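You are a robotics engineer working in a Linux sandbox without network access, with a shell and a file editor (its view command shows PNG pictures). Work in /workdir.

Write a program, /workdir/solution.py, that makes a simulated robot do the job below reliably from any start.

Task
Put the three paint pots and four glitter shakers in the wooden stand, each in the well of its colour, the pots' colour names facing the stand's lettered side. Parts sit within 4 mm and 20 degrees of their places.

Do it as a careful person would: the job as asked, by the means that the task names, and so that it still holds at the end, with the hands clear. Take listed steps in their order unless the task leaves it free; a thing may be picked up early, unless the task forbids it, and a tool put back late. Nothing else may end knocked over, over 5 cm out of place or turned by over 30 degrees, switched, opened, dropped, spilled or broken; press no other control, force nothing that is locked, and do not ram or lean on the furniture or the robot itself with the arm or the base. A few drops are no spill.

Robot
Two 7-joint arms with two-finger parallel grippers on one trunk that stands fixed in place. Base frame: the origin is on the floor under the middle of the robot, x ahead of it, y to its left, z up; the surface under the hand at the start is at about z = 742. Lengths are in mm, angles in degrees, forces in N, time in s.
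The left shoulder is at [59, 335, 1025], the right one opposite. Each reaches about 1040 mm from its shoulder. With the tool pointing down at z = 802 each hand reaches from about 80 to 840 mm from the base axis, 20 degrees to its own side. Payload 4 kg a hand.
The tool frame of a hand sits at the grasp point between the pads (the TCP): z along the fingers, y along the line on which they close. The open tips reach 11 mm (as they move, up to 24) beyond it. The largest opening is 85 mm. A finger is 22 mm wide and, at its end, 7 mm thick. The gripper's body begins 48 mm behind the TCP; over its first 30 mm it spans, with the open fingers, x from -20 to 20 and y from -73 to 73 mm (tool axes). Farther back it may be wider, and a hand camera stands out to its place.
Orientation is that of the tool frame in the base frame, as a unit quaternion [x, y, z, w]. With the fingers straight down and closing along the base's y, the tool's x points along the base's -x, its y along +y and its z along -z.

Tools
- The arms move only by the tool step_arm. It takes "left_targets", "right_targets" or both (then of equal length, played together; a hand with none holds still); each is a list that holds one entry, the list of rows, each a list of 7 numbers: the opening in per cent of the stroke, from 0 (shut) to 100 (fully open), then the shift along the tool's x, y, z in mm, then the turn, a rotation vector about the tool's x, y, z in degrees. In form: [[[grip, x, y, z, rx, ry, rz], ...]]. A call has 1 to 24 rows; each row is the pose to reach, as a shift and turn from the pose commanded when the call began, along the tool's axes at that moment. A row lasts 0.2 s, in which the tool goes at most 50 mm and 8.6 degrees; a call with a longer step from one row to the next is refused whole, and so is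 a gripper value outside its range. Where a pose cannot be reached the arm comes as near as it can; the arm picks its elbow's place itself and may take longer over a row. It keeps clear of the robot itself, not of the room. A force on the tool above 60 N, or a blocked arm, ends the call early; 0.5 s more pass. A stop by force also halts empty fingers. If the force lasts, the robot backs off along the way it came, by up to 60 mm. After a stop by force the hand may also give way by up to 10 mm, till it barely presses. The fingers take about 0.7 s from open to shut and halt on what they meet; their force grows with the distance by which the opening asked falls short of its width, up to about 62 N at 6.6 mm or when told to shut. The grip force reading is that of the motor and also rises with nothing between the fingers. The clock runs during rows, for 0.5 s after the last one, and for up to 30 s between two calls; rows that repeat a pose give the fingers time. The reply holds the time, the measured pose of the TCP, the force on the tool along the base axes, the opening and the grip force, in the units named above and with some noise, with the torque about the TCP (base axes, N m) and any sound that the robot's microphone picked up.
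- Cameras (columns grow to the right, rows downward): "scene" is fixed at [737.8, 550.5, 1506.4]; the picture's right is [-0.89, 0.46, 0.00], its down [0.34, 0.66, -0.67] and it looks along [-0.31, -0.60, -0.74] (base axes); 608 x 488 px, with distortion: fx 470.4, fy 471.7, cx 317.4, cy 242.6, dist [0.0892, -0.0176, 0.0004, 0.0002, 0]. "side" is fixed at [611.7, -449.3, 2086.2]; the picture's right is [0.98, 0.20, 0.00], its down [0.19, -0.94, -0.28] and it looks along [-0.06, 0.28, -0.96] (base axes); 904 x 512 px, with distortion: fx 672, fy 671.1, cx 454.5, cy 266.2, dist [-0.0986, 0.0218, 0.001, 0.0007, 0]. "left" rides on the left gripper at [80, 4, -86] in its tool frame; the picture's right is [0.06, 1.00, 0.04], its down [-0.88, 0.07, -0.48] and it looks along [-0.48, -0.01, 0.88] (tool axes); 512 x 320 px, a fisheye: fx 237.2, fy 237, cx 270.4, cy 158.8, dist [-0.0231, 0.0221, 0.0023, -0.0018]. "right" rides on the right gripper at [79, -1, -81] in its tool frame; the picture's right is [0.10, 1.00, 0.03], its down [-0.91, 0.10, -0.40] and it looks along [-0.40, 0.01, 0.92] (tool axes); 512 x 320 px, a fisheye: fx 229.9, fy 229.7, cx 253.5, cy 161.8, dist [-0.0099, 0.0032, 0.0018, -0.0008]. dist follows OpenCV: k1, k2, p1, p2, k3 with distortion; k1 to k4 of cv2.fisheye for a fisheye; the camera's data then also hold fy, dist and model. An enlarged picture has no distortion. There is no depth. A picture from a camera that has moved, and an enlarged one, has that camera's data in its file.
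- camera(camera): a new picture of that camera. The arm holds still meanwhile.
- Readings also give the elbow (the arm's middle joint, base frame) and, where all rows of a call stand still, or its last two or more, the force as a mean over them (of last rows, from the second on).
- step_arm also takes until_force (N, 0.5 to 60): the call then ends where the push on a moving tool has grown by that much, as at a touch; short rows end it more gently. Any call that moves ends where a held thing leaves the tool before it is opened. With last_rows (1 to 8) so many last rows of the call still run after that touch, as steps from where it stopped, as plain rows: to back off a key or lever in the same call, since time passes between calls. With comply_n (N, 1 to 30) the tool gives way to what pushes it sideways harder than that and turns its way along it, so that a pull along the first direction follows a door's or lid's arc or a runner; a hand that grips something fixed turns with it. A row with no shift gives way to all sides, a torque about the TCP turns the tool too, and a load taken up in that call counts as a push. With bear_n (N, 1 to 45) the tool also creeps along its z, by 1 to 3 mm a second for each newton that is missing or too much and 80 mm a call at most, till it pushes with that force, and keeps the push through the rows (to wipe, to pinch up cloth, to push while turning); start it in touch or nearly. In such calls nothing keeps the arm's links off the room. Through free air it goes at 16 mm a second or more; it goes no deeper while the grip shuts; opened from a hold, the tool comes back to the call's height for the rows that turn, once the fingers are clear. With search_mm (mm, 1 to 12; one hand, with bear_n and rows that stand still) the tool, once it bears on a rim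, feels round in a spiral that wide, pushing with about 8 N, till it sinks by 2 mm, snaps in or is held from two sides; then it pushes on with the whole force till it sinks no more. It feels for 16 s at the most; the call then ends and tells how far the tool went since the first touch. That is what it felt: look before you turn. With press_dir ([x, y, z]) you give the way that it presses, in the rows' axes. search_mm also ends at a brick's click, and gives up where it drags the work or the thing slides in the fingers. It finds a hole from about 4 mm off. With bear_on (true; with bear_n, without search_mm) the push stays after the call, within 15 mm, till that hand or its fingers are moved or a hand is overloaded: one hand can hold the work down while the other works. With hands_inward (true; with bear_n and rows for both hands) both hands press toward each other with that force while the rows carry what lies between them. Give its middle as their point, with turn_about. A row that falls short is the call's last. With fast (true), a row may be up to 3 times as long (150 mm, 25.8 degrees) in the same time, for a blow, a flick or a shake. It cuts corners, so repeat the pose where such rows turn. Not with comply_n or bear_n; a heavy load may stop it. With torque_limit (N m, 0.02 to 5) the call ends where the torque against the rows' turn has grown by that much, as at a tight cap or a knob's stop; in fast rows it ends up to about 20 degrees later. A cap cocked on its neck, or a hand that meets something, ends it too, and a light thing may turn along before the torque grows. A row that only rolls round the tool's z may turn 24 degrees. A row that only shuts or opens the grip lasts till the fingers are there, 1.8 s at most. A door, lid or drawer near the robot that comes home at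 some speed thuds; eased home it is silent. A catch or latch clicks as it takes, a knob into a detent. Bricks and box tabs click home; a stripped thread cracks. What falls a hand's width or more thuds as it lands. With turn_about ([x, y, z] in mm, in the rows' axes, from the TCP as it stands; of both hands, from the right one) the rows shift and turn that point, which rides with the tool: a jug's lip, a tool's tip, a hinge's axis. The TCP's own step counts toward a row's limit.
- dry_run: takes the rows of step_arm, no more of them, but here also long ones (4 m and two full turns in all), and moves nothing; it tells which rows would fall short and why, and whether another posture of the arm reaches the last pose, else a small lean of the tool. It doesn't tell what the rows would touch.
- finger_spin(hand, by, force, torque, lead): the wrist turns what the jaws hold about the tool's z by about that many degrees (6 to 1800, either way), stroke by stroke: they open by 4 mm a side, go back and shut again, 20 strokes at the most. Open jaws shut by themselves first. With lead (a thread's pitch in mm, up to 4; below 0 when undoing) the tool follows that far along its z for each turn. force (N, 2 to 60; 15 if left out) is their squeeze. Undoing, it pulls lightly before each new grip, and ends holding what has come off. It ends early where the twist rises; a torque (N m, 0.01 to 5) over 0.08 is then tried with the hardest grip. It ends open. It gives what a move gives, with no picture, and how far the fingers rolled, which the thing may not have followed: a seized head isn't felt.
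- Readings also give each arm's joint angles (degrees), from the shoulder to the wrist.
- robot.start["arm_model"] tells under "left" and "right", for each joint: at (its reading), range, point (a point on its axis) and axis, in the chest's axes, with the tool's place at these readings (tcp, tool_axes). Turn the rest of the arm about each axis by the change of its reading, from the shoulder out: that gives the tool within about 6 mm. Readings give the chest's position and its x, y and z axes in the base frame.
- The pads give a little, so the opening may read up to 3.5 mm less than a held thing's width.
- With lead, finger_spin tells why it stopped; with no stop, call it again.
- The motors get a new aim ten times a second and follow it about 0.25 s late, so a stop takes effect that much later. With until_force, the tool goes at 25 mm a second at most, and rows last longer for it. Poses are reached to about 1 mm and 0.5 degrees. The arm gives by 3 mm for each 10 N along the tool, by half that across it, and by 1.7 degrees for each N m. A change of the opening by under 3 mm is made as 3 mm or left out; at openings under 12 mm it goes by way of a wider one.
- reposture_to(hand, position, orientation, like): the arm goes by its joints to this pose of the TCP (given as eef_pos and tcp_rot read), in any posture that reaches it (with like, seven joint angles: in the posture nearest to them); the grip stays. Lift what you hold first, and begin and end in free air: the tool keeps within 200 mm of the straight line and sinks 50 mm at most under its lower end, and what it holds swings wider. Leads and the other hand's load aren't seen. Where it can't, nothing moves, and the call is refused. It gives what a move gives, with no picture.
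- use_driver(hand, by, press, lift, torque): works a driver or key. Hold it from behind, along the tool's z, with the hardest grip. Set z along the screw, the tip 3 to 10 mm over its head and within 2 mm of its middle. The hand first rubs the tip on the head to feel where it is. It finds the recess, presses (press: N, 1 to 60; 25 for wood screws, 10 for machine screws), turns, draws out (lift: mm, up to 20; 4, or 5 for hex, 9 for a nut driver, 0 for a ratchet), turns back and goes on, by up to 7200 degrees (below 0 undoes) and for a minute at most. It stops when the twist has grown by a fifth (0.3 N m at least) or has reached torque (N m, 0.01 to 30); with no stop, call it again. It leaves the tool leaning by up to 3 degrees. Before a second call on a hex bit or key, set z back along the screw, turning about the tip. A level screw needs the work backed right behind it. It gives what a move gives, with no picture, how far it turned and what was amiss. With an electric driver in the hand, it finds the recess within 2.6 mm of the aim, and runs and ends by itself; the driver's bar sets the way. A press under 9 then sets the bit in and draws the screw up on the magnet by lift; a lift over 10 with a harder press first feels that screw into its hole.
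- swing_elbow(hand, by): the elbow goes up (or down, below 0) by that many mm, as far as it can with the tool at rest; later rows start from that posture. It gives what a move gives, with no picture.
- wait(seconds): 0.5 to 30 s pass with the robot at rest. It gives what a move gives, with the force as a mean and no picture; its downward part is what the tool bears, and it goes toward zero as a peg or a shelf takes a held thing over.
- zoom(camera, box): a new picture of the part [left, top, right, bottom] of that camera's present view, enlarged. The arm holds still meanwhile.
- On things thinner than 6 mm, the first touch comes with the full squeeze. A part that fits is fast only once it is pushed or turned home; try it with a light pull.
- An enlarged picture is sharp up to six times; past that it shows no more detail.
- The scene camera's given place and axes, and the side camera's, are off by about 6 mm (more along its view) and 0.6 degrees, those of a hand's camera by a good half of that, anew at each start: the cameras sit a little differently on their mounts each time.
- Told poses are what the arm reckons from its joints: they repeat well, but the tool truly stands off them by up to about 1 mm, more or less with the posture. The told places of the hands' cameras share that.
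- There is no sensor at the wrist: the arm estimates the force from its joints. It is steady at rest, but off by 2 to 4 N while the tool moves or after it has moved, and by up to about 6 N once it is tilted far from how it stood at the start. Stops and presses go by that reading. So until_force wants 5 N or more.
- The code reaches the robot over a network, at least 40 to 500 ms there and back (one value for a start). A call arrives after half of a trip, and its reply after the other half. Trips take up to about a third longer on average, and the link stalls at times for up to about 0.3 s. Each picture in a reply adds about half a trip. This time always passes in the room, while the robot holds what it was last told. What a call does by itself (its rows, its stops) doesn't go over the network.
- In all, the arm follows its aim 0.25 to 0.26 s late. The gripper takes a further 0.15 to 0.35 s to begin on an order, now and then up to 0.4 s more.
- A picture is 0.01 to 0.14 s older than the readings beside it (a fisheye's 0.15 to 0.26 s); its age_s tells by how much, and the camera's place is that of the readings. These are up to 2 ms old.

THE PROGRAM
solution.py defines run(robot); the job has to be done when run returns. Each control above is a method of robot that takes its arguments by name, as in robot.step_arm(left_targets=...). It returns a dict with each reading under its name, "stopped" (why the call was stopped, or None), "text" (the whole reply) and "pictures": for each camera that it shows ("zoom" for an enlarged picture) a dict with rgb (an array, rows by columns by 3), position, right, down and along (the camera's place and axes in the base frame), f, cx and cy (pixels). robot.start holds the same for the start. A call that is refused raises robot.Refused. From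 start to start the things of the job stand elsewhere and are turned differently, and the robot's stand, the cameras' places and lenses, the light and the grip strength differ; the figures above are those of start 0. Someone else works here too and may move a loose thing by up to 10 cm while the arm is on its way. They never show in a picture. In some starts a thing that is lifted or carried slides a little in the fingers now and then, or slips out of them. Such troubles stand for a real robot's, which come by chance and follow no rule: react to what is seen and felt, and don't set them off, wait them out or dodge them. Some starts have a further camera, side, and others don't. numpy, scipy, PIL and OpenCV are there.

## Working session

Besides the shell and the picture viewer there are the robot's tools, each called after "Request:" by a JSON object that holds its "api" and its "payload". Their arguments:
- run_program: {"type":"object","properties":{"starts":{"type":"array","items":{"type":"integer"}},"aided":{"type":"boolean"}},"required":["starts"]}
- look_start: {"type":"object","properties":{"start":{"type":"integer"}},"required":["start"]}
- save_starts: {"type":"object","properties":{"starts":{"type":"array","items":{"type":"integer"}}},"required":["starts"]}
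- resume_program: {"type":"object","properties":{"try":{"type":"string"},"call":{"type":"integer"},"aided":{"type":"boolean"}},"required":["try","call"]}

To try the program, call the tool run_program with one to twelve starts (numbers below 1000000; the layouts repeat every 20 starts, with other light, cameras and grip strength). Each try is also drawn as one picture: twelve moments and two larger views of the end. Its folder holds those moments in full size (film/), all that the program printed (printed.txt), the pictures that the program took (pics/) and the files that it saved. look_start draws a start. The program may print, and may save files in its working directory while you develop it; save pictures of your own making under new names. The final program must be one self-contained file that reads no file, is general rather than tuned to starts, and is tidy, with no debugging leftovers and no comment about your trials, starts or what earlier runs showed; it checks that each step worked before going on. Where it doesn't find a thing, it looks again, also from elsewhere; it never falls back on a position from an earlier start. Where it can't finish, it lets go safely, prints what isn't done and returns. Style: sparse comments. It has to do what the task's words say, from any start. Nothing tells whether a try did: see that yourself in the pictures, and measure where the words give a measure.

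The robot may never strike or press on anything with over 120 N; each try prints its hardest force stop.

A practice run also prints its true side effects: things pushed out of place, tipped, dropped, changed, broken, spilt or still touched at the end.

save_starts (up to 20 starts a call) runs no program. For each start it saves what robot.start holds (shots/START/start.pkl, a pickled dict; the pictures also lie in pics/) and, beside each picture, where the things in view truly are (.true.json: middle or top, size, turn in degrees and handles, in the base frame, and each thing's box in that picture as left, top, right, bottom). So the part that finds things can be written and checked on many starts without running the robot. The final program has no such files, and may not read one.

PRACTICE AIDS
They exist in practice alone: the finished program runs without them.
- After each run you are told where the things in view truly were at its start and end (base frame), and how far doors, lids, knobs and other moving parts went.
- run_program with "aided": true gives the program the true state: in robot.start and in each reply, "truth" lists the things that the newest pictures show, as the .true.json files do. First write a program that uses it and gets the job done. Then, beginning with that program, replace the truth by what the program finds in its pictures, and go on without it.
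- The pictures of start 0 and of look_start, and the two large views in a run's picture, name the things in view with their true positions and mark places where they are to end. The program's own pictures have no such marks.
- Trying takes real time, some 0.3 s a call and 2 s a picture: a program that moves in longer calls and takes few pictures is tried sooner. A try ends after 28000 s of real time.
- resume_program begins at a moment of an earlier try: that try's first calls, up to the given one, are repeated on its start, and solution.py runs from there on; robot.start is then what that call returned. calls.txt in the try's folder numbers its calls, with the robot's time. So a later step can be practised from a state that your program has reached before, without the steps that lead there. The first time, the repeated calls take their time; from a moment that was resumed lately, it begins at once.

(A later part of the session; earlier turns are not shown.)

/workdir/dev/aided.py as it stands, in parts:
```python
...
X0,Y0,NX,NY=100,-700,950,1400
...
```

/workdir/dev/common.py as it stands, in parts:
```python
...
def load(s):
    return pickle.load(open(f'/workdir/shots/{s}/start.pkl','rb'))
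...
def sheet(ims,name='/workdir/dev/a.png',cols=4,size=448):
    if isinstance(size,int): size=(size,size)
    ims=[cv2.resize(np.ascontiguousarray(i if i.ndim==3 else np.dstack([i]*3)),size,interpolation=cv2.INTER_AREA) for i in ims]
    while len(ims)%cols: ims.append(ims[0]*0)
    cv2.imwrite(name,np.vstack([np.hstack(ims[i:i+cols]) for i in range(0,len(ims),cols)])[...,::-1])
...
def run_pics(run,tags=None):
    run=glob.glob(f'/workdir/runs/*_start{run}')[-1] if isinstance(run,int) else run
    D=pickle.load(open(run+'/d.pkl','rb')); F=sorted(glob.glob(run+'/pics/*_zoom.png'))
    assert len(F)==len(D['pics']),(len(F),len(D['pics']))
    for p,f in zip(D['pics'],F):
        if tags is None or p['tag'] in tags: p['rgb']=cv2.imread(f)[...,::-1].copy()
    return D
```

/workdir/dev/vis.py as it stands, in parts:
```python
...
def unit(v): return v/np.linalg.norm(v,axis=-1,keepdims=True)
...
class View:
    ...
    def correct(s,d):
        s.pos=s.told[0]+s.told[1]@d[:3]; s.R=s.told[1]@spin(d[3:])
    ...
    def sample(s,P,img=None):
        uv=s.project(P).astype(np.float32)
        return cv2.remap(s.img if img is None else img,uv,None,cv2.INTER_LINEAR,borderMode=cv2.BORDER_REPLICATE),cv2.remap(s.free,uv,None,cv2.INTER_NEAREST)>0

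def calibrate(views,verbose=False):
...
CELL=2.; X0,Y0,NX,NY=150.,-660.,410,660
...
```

```bash
cd /workdir && cat >> dev/vis.py <<'E'

def stereo_points(a,b,f=260,n=640):
    base=np.linalg.norm(b.pos-a.pos); ex=unit(b.pos-a.pos); ey=unit(np.cross([0,0,-1.],ex)); R=np.array([ex,ey,np.cross(ex,ey)])
    g=(np.arange(n)-n/2)/f
    rays=np.stack(np.broadcast_arrays(g[None,:],g[:,None],1.),-1)@R
    (A,ma),(B,mb)=(v.sample(v.pos+rays*300) for v in (a,b))
    ims=[cv2.copyMakeBorder((np.sqrt(I*m[...,None])*15.9).astype(np.uint8),0,0,80,0,cv2.BORDER_CONSTANT) for I,m in ((A,ma),(B*(A[ma&mb].mean()/B[ma&mb].mean()),mb))]
    sg=cv2.StereoSGBM_create(0,80,5,P1=300,P2=2400,disp12MaxDiff=1,preFilterCap=31,uniquenessRatio=12,speckleWindowSize=40,speckleRange=1,mode=cv2.STEREO_SGBM_MODE_HH)
    d=sg.compute(*ims)[:,80:]/16.
    i,j=np.nonzero(cv2.erode(ma.astype(np.uint8),np.ones((7,7)))*(d>15))
    k=cv2.erode(mb.astype(np.uint8),np.ones((7,7)))[i,np.maximum(0,j-d[i,j].round().astype(int))]>0
    i,j=i[k],j[k]
    return a.pos+rays[i,j]*(base*f/d[i,j])[:,None],d*ma,ims[0][:,80:]
E
cat > dev/prep.py <<'E'
import sys,time,os; sys.path.insert(0,'dev')
from common import *
from vis import *
C={}
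for s in (100,102,121,103,124,105,106,127,108,109,110):
    D=run_pics(s,['survey'])
    V=[View(p) for p in D['pics'] if p['tag']=='survey']
    t=time.time(); x=calibrate(V,True); x2=calibrate(V[0::4]+V[1::4]); x3=calibrate(V[2::4]+V[3::4]); print('   ',s,(x2-x3).round(2),round(time.time()-t,1)); C[s]=x
pickle.dump(C,open('dev/cal.pkl','wb'))
E
python3 dev/prep.py | tr -s ' ' | tr -d '\n' | sed 's/floor/floor/g; s/\] \([0-9.]*\)\([0-9]\{4\} \)/] \1\n\2/g'
cat > dev/t4.py <<'E'
import sys,time; sys.path.insert(0,'dev')
from common import *
from vis import *
C=pickle.load(open('dev/cal.pkl','rb')); s=109
D=run_pics(s,['survey']); V=[View(p) for p in D['pics'] if p['tag']=='survey']
for v in V: v.correct(C[s][:6] if v.hand=='left' else C[s][6:])
ims=[]
for i in (17,20,24,28):
    t=time.time(); P,d,im=stereo_points(V[i],V[i+2]); print(time.time()-t)
    ims+=[im,cv2.applyColorMap((d*5).clip(0,255).astype(np.uint8),cv2.COLORMAP_TURBO)[...,::-1]]
sheet(ims,size=450)
E
python3 dev/t4.py
```

```text
11416 6503 5685 med 0.93 [ 0.65 2.45 -0.31 -0.01 0.4 -0.21 0.57 -1.92 -6.34 -0.04 -0.07 -0.04] floor -1.2 100 [-1.11 1.38 -2.22 0.01 0.13 -0.1 0.42 0.04 -0.95 -0.03 -0.04 -0.09] 7.9
8663 4040 2986 med 0.7 [ 0.58 -0.06 1.3 0.09 0.2 0.13 0.04 -1.05 2.25 -0.43 0.05 -0.29] floor 3.4 102 [ 0.16 -0.89 1.01 -0.04 0.01 0.12 -0.29 -0.37 0.98 0. 0.01 0.02] 7.6
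8151 4084 2298 med 0.84 [-1.03 4.24 -2.61 -0.08 0.52 -0.3 2.56 -0.26 -2.45 -0.12 -0.27 0.17] floor 2.3 121 [-0.97 -0.82 3.09 0.04 0.19 -0.06 -0.91 -0.58 -0.6 -0.06 0.04 -0.06] 7.2
8568 4969 2153 med 0.66 [-0.72 -0.43 -8. -0.06 -0.06 0.08 0.75 0.61 -6.41 -0.33 -0.21 0.36] floor 6.0 103 [-0.31 -0.11 -2.02 -0.04 0.05 -0.11 0.42 0.73 -0.79 0.02 -0.02 -0.04] 6.61
2095 7502 3679 med 0.51 [-2.25 0.96 9.75 -0.43 -0.02 0.34 -1.24 -4.98 5.31 -0.36 -0.07 0.21] floor 4.0 124 [ 0.09 0.11 0.26 0.03 -0.01 0. -0.26 0.06 -0.48 -0.02 0.02 -0.01] 7.4
9849 5255 2387 med 0.62 [ 0.48 3.6 -3.06 0.05 0.32 -0.09 4.14 0.04 -6.72 0.01 -0.16 -0.14] floor -3.3 105 [ 0.09 0.15 -1.38 -0. 0.02 0.05 -0.17 -0.52 0.61 -0.01 0.01 -0.02] 7.9
7976 4728 2638 med 0.62 [-0.07 5.52 -1.79 -0.22 -0.3 -0.22 3.08 -0.72 -2.59 0.28 0.12 0.47] floor -10.5 106 [ 0.23 1.1 -0.66 0.11 -0.03 -0.01 0.19 0. -0.01 -0.01 -0.01 -0.02] 7.0
7578 3504 2390 med 0.75 [-4.73 -2.21 -0.77 0.19 0.34 -0.39 2.74 -1.09 -3.1 -0.37 -0.3 -0.11] floor 3.3 127 [ 0.43 0.2 0.58 0.06 -0.04 -0. 0.08 -0.27 -0.14 -0. -0.02 0.05] 7.1
9718 5218 2325 med 0.7 [-2.74 1.69 6.67 -0.01 -0.31 -0.07 -2.26 -0.54 -3.41 -0.21 0.04 0.19] floor 3.4 108 [-0.35 0.74 -0.86 0.03 0.04 -0.05 -0.81 -0.5 -0.09 -0.08 0.11 -0.08] 7.3
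8935 4519 3512 med 0.56 [-0.52 1.93 -4.99 0.05 -0.3 0.13 -0.9 1.8 2.78 0.23 -0.26 0.3 ] floor 2.4 109 [ 0.32 0.51 -0.19 0.02 -0.04 -0.02 0.01 -0.06 -0.04 -0.02 -0.01 -0.02] 7.0
8246 4495 3512 med 0.6 [-2.36 2.1 0.96 0.14 -0.34 -0.08 1.8 -2.41 -2.51 0.06 -0.12 -0.25] floor -7.3 110 [-0.1 -0.29 -0.45 -0.03 0.02 -0.03 -0.06 -0.17 0.16 0. -0. 0.01] 6.90.22125482559204102
0.21712684631347656
0.21118593215942383
0.21387910842895508
```

View /workdir/dev/a.png

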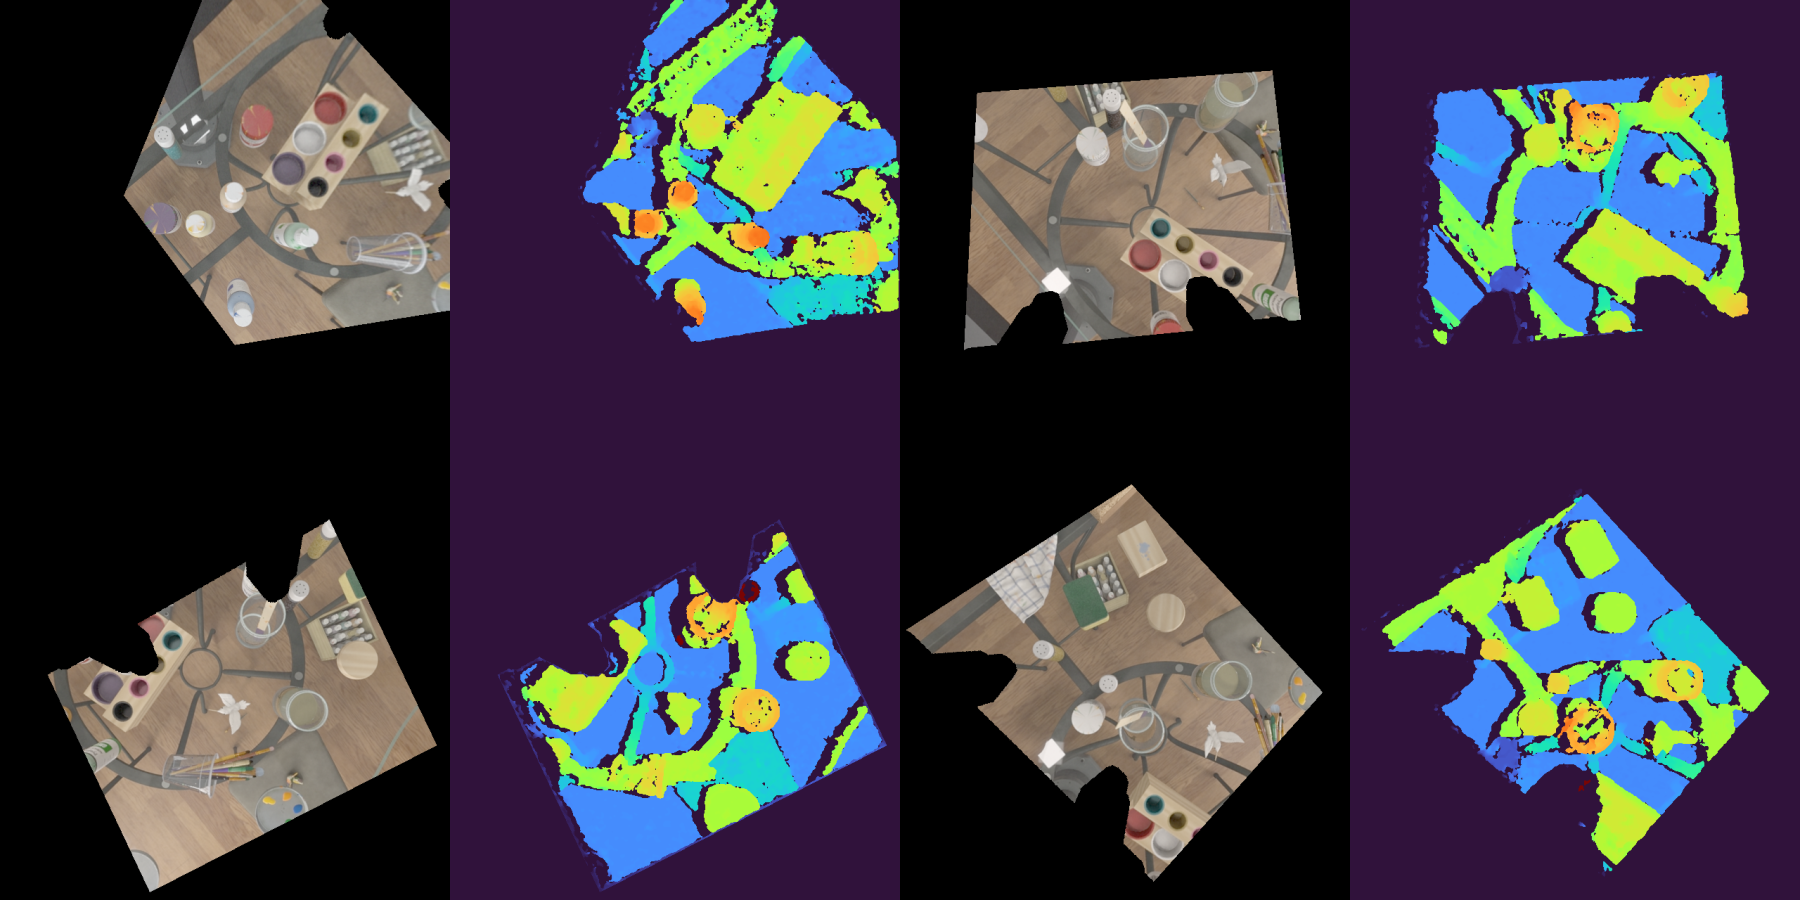

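```bash
cd /workdir && cat >> dev/vis.py <<'E'

def fuse(clouds,z0):
    shape=(NX,NY,60); lo=np.array([X0,Y0,z0-20]); step=np.array([CELL,CELL,4.])
    votes=np.zeros(shape,np.uint8); kept=[]
    for P in clouds:
        I=np.round((P-lo)/step).astype(int); ok=((I>0)&(I<np.array(shape)-1)).all(1); P,I=P[ok],I[ok]
        seen=np.zeros(shape,bool)
        for o in itertools.product((-1,0,1),repeat=3):
            if abs(o[0])+abs(o[1])<2: seen[tuple((I+o).T)]=True
        votes+=seen; kept.append((P,I))
    return np.vstack([P[votes[tuple(I.T)]>=2] for P,I in kept])
E
cat > dev/t5.py <<'E'
import sys,time; sys.path.insert(0,'dev')
from common import *
from vis import *
C=pickle.load(open('dev/cal.pkl','rb')); ims=[]
for s in (100,121,127,109):
    D=run_pics(s,['survey']); S=[p for p in D['pics'] if p['tag']=='survey']; V=[View(p) for p in S]
    for v in V: v.correct(C[s][:6] if v.hand=='left' else C[s][6:])
    T={(t['name'],tuple(np.round(np.array(t['centre'])/20))):t for p in S for t in p['truth'] if 'size' in t}; z0=[t for t in T.values() if t['name']=='paint stand'][0]['foot_top_z'][0]
    t=time.time(); P=fuse([stereo_points(V[i],V[i+2])[0] for i in range(36) if i%4<2],z0); print(time.time()-t,len(P))
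    H=np.full((NX,NY),-25,np.float32); I=np.round((P[:,:2]-[X0,Y0])/CELL).astype(int); np.maximum.at(H,tuple(I.T),P[:,2]-z0)
    H=cv2.medianBlur(H,3)
    im=cv2.resize(cv2.applyColorMap(((H+25)*1.35).clip(0,255).astype(np.uint8),cv2.COLORMAP_TURBO)[...,::-1],None,fx=2,fy=2,interpolation=0)
    for t in T.values():
        if 'stand' in t['name']: continue
        if 'stick' in t['name']:
            i,j=np.round((np.array(t['centre'][:2])-[X0,Y0])/CELL).astype(int); print('stick',t['foot_top_z'][1]-z0,H[i-22:i+22,j-22:j+22].max()); continue
        cv2.circle(im,(int(t['centre'][1]-Y0),int(t['centre'][0]-X0)),int(t['size'][0]/2),(255,255,255))
    ims.append(im)
sheet(ims,cols=2,size=(990,615))
E
python3 dev/t5.py
```

```text
4.177447557449341 542527
stick 143.0 141.43729
4.019215822219849 544032
stick 146.0 153.03122
3.9199347496032715 575512
stick 138.0 134.02177
3.9666950702667236 597674
stick 142.0 146.23914
```

View /workdir/dev/a.png

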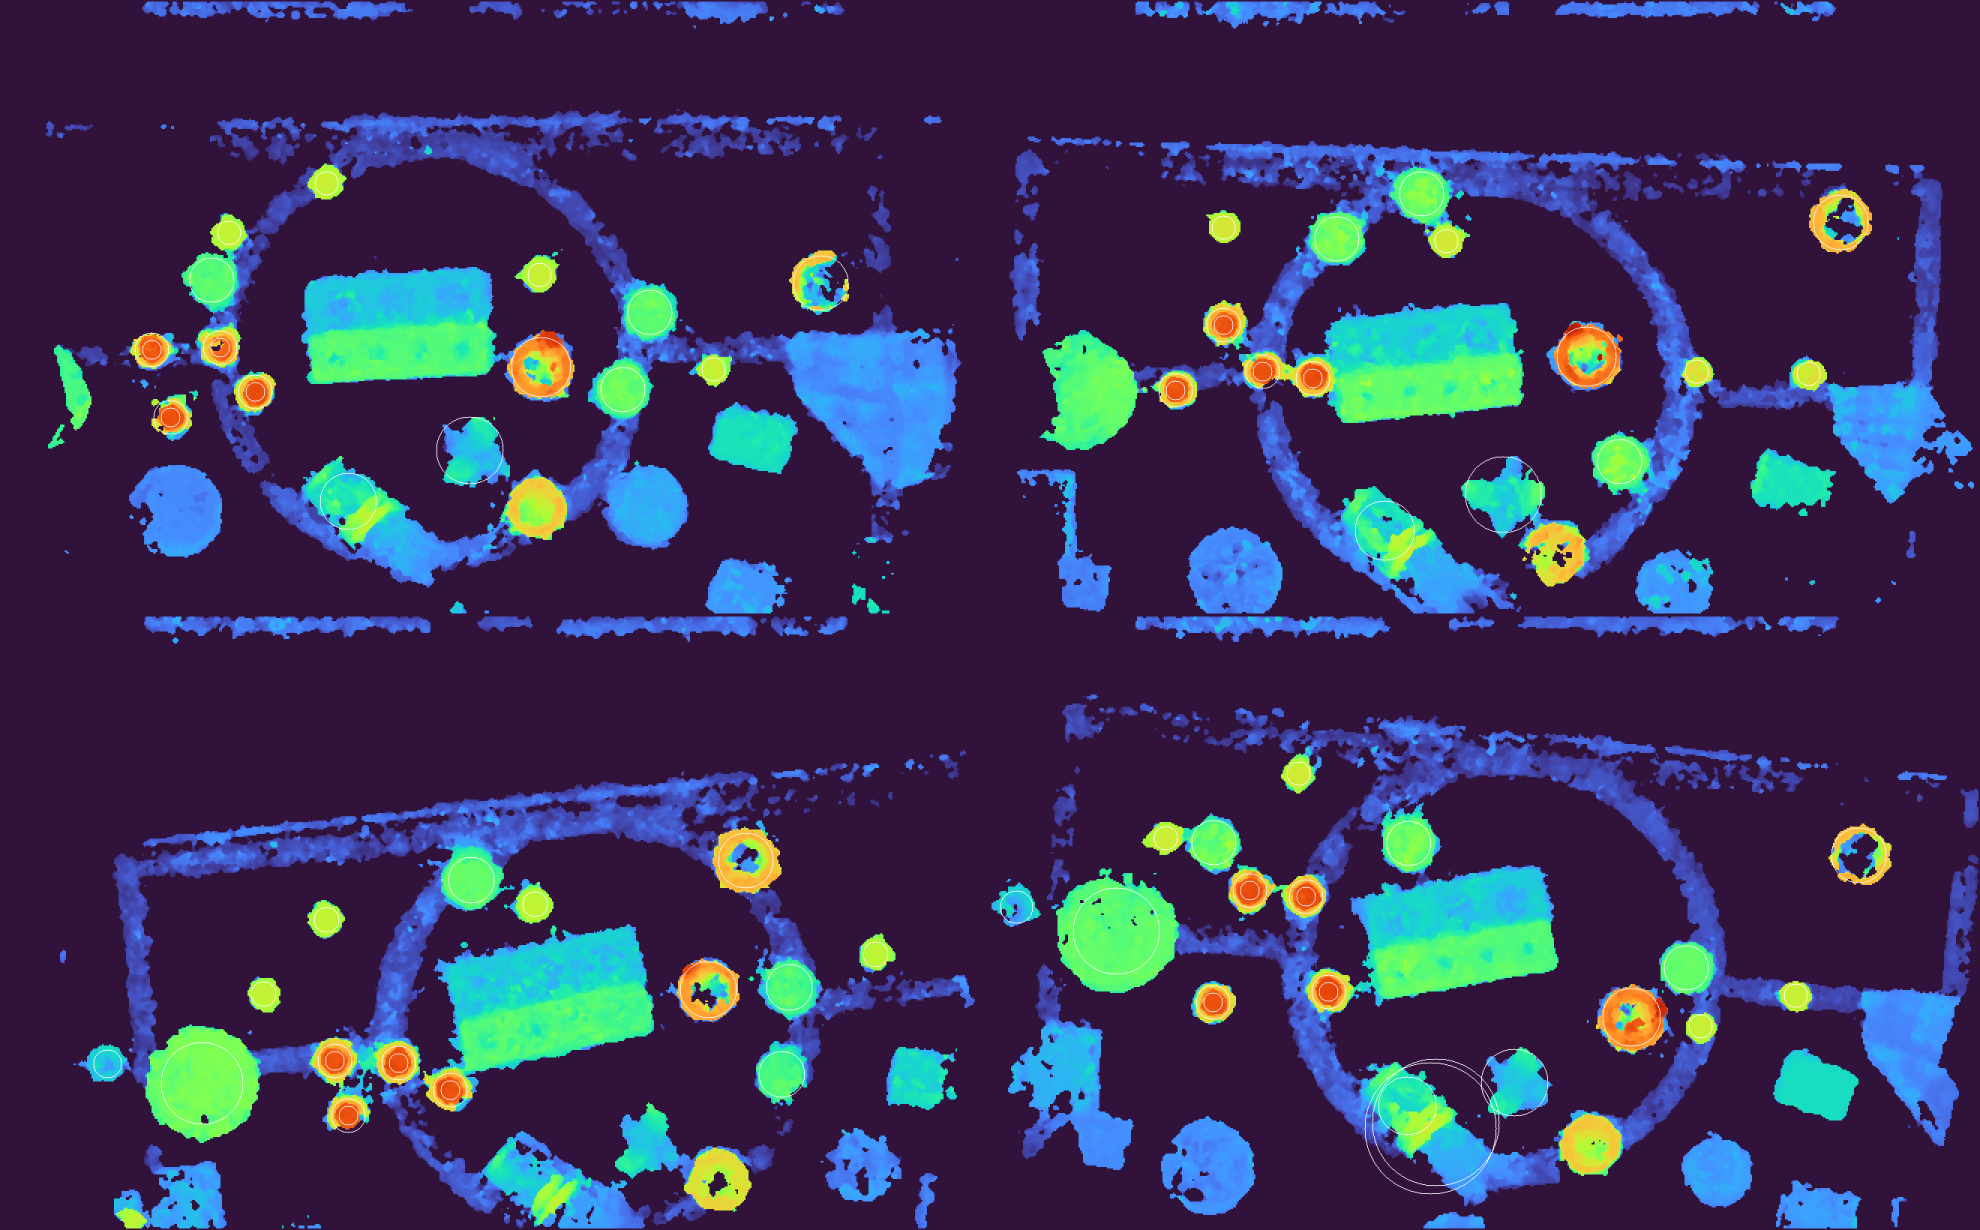

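```bash
cd /workdir; ls; ls dev runs; cat dev/common.py; cat dev/lib1.py
```

```text
dev
pics
runs
shots
solution.py
start0
dev:
a.png
aided.py
cal.pkl
common.py
ik.py
lib0.py
lib1.py
prep.py
side0.png
side12.png
side16.png
side4.png
side8.png
t1.py
t2.py
t3.py
t4.py
t5.py
vis.py

runs:
002_start0
003_start0
004_start0
005_start20
006_start101
006_start104
006_start107
007_start100
007_start102
008_start103
008_start105
008_start106
008_start108
008_start109
008_start110
008_start121
008_start124
008_start127
import json,pickle,glob,numpy as np,cv2
def load(s):
    return pickle.load(open(f'/workdir/shots/{s}/start.pkl','rb'))
def truth(s):
    T={}
    for f in glob.glob(f'/workdir/shots/{s}/pics/*.true.json'):
        for t in json.load(open(f))['things']:
            T[(t['name'],tuple(t.get('centre',t.get('top',[0]))))]=t
    return list(T.values())
def sheet(ims,name='/workdir/dev/a.png',cols=4,size=448):
    if isinstance(size,int): size=(size,size)
    ims=[cv2.resize(np.ascontiguousarray(i if i.ndim==3 else np.dstack([i]*3)),size,interpolation=cv2.INTER_AREA) for i in ims]
    while len(ims)%cols: ims.append(ims[0]*0)
    cv2.imwrite(name,np.vstack([np.hstack(ims[i:i+cols]) for i in range(0,len(ims),cols)])[...,::-1])
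def proj(c,P):
    X=(np.asarray(P,float)-c['position'])@np.array([c['right'],c['down'],c['along']]).T
    return X[...,:2]/X[...,2:]*c['f']+[c['cx'],c['cy']]
def samp(c,P):
    uv=proj(c,P).astype(np.float32); return cv2.remap(c['rgb'],uv[...,0],uv[...,1],cv2.INTER_LINEAR)
def run_pics(run,tags=None):
    run=glob.glob(f'/workdir/runs/*_start{run}')[-1] if isinstance(run,int) else run
    D=pickle.load(open(run+'/d.pkl','rb')); F=sorted(glob.glob(run+'/pics/*_zoom.png'))
    assert len(F)==len(D['pics']),(len(F),len(D['pics']))
    for p,f in zip(D['pics'],F):
        if tags is None or p['tag'] in tags: p['rgb']=cv2.imread(f)[...,::-1].copy()
    return D
import numpy as np, cv2, pickle, time
from scipy.spatial.transform import Rotation as Rot
HANDS=('left','right'); SIGN={'left':1,'right':-1}
def tool_R(yaw, pitch=0.0):
    return Rot.from_euler('ZY',[yaw,-pitch],degrees=True).as_matrix()@np.diag([-1.,1,-1])
def wrap(a): return (a+180)%360-180
def distort(c,x,y):
    k=c['dist']; r=np.hypot(x,y)+1e-9; th=np.arctan(r)
    td=th*(1+k[0]*th**2+k[1]*th**4+k[2]*th**6+k[3]*th**8)
    return c['f']*x/r*td+c['cx'],c['fy']*y/r*td+c['cy']
class Arms:
    def __init__(s,robot):
        s.r=robot; s.last=robot.start
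        s.q={h:np.r_[robot.start[h+'_eef_pos'],0,0] for h in HANDS}
        s.g={h:100. for h in HANDS}
    def unwrap(s,h,q):
        az=np.degrees(np.arctan2(q[1]-330*SIGN[h],q[0]-60))+180*SIGN[h]
        q=np.array(q,float); q[3]=az+wrap(q[3]-az); return q
    def ok(s,h,q):
        az=np.degrees(np.arctan2(q[1]-330*SIGN[h],q[0]-60))+180*SIGN[h]
        w=np.array(q[:3])-309.5*tool_R(*q[3:])[:,2]-[60,330*SIGN[h],1025]
        return abs(wrap(q[3]-az))<160 and 300<np.linalg.norm(w)<715
    def move(s,goals,g=None,step=45,hold=0,**kw):
        goals={h:s.unwrap(h,q) for h,q in goals.items()}
        n=max(int(np.ceil(max(1,np.linalg.norm((q-s.q[h])[:3])/step,np.linalg.norm((q-s.q[h])[3:])/8.4))) for h,q in goals.items())
        path={h:[s.q[h]+(q-s.q[h])*min(1,i/n) for i in range(1,n+1+hold)] for h,q in goals.items()}
        for a in range(0,n+hold,24):
            args={}
            for h in goals:
                if g is not None: s.g[h]=g
                R=tool_R(*s.q[h][3:])
                args[h+'_targets']=[[[float(s.g[h])]+(R.T@(q-s.q[h])[:3]).tolist()+Rot.from_matrix(R.T@tool_R(*q[3:])).as_rotvec(degrees=True).tolist() for q in path[h][a:a+24]]]
                s.q[h]=path[h][a:a+24][-1]
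            o=s.r.step_arm(**args,**kw); s.last=o
            if o['stopped']: break
        for h in goals:
            e=Rot.from_matrix(Rot.from_quat(o[h+'_tcp_rot']).as_matrix()@tool_R(*s.q[h][3:]).T).as_rotvec(degrees=True)
            print(h,s.q[h].round(),(o[h+'_eef_pos']-s.q[h][:3]).round(1),e.round(1),np.round(o[h+'_joint angles']),o[h+'_force'],o[h+'_width'],o['stopped'],o['time_s'])
            if o['stopped']: s.q[h][:3]=o[h+'_eef_pos']
        return o
    def shot(s,h,P,half):
        c0=s.r.start['pictures'][h]; R0=Rot.from_quat(s.r.start[h+'_tcp_rot']).as_matrix()
        R=tool_R(*s.q[h][3:])@R0.T
        X=np.array([c0['right'],c0['down'],c0['along']])@(R.T@(np.array(P)-s.q[h][:3])+s.r.start[h+'_eef_pos']-c0['position'])
        x,y=X[:2]/X[2]
        if half>5: half=half/X[2]*np.sqrt(1+x*x+y*y)
        u,v=distort(c0,np.array([x-half,x,x+half]),np.array([y,y,y]))
        v=np.clip(v.mean(),9,311)
        o=s.r.zoom(camera=h,box=[int(max(0,u[0])),int(v-8),int(min(512,u[2])),int(v+8)])
        p=o['pictures']['zoom']; p['hand']=h; p['q']=s.q[h].copy(); p['truth']=o.get('truth'); p['tcp']=s.last[h+'_eef_pos']; p['rot']=s.last[h+'_tcp_rot']; p['width']=s.last[h+'_width']
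        return p
def cam_pose(cam,yaw,pitch):
    return np.r_[np.array(cam)-tool_R(yaw,pitch)@[80,0,-83],yaw,pitch]
```

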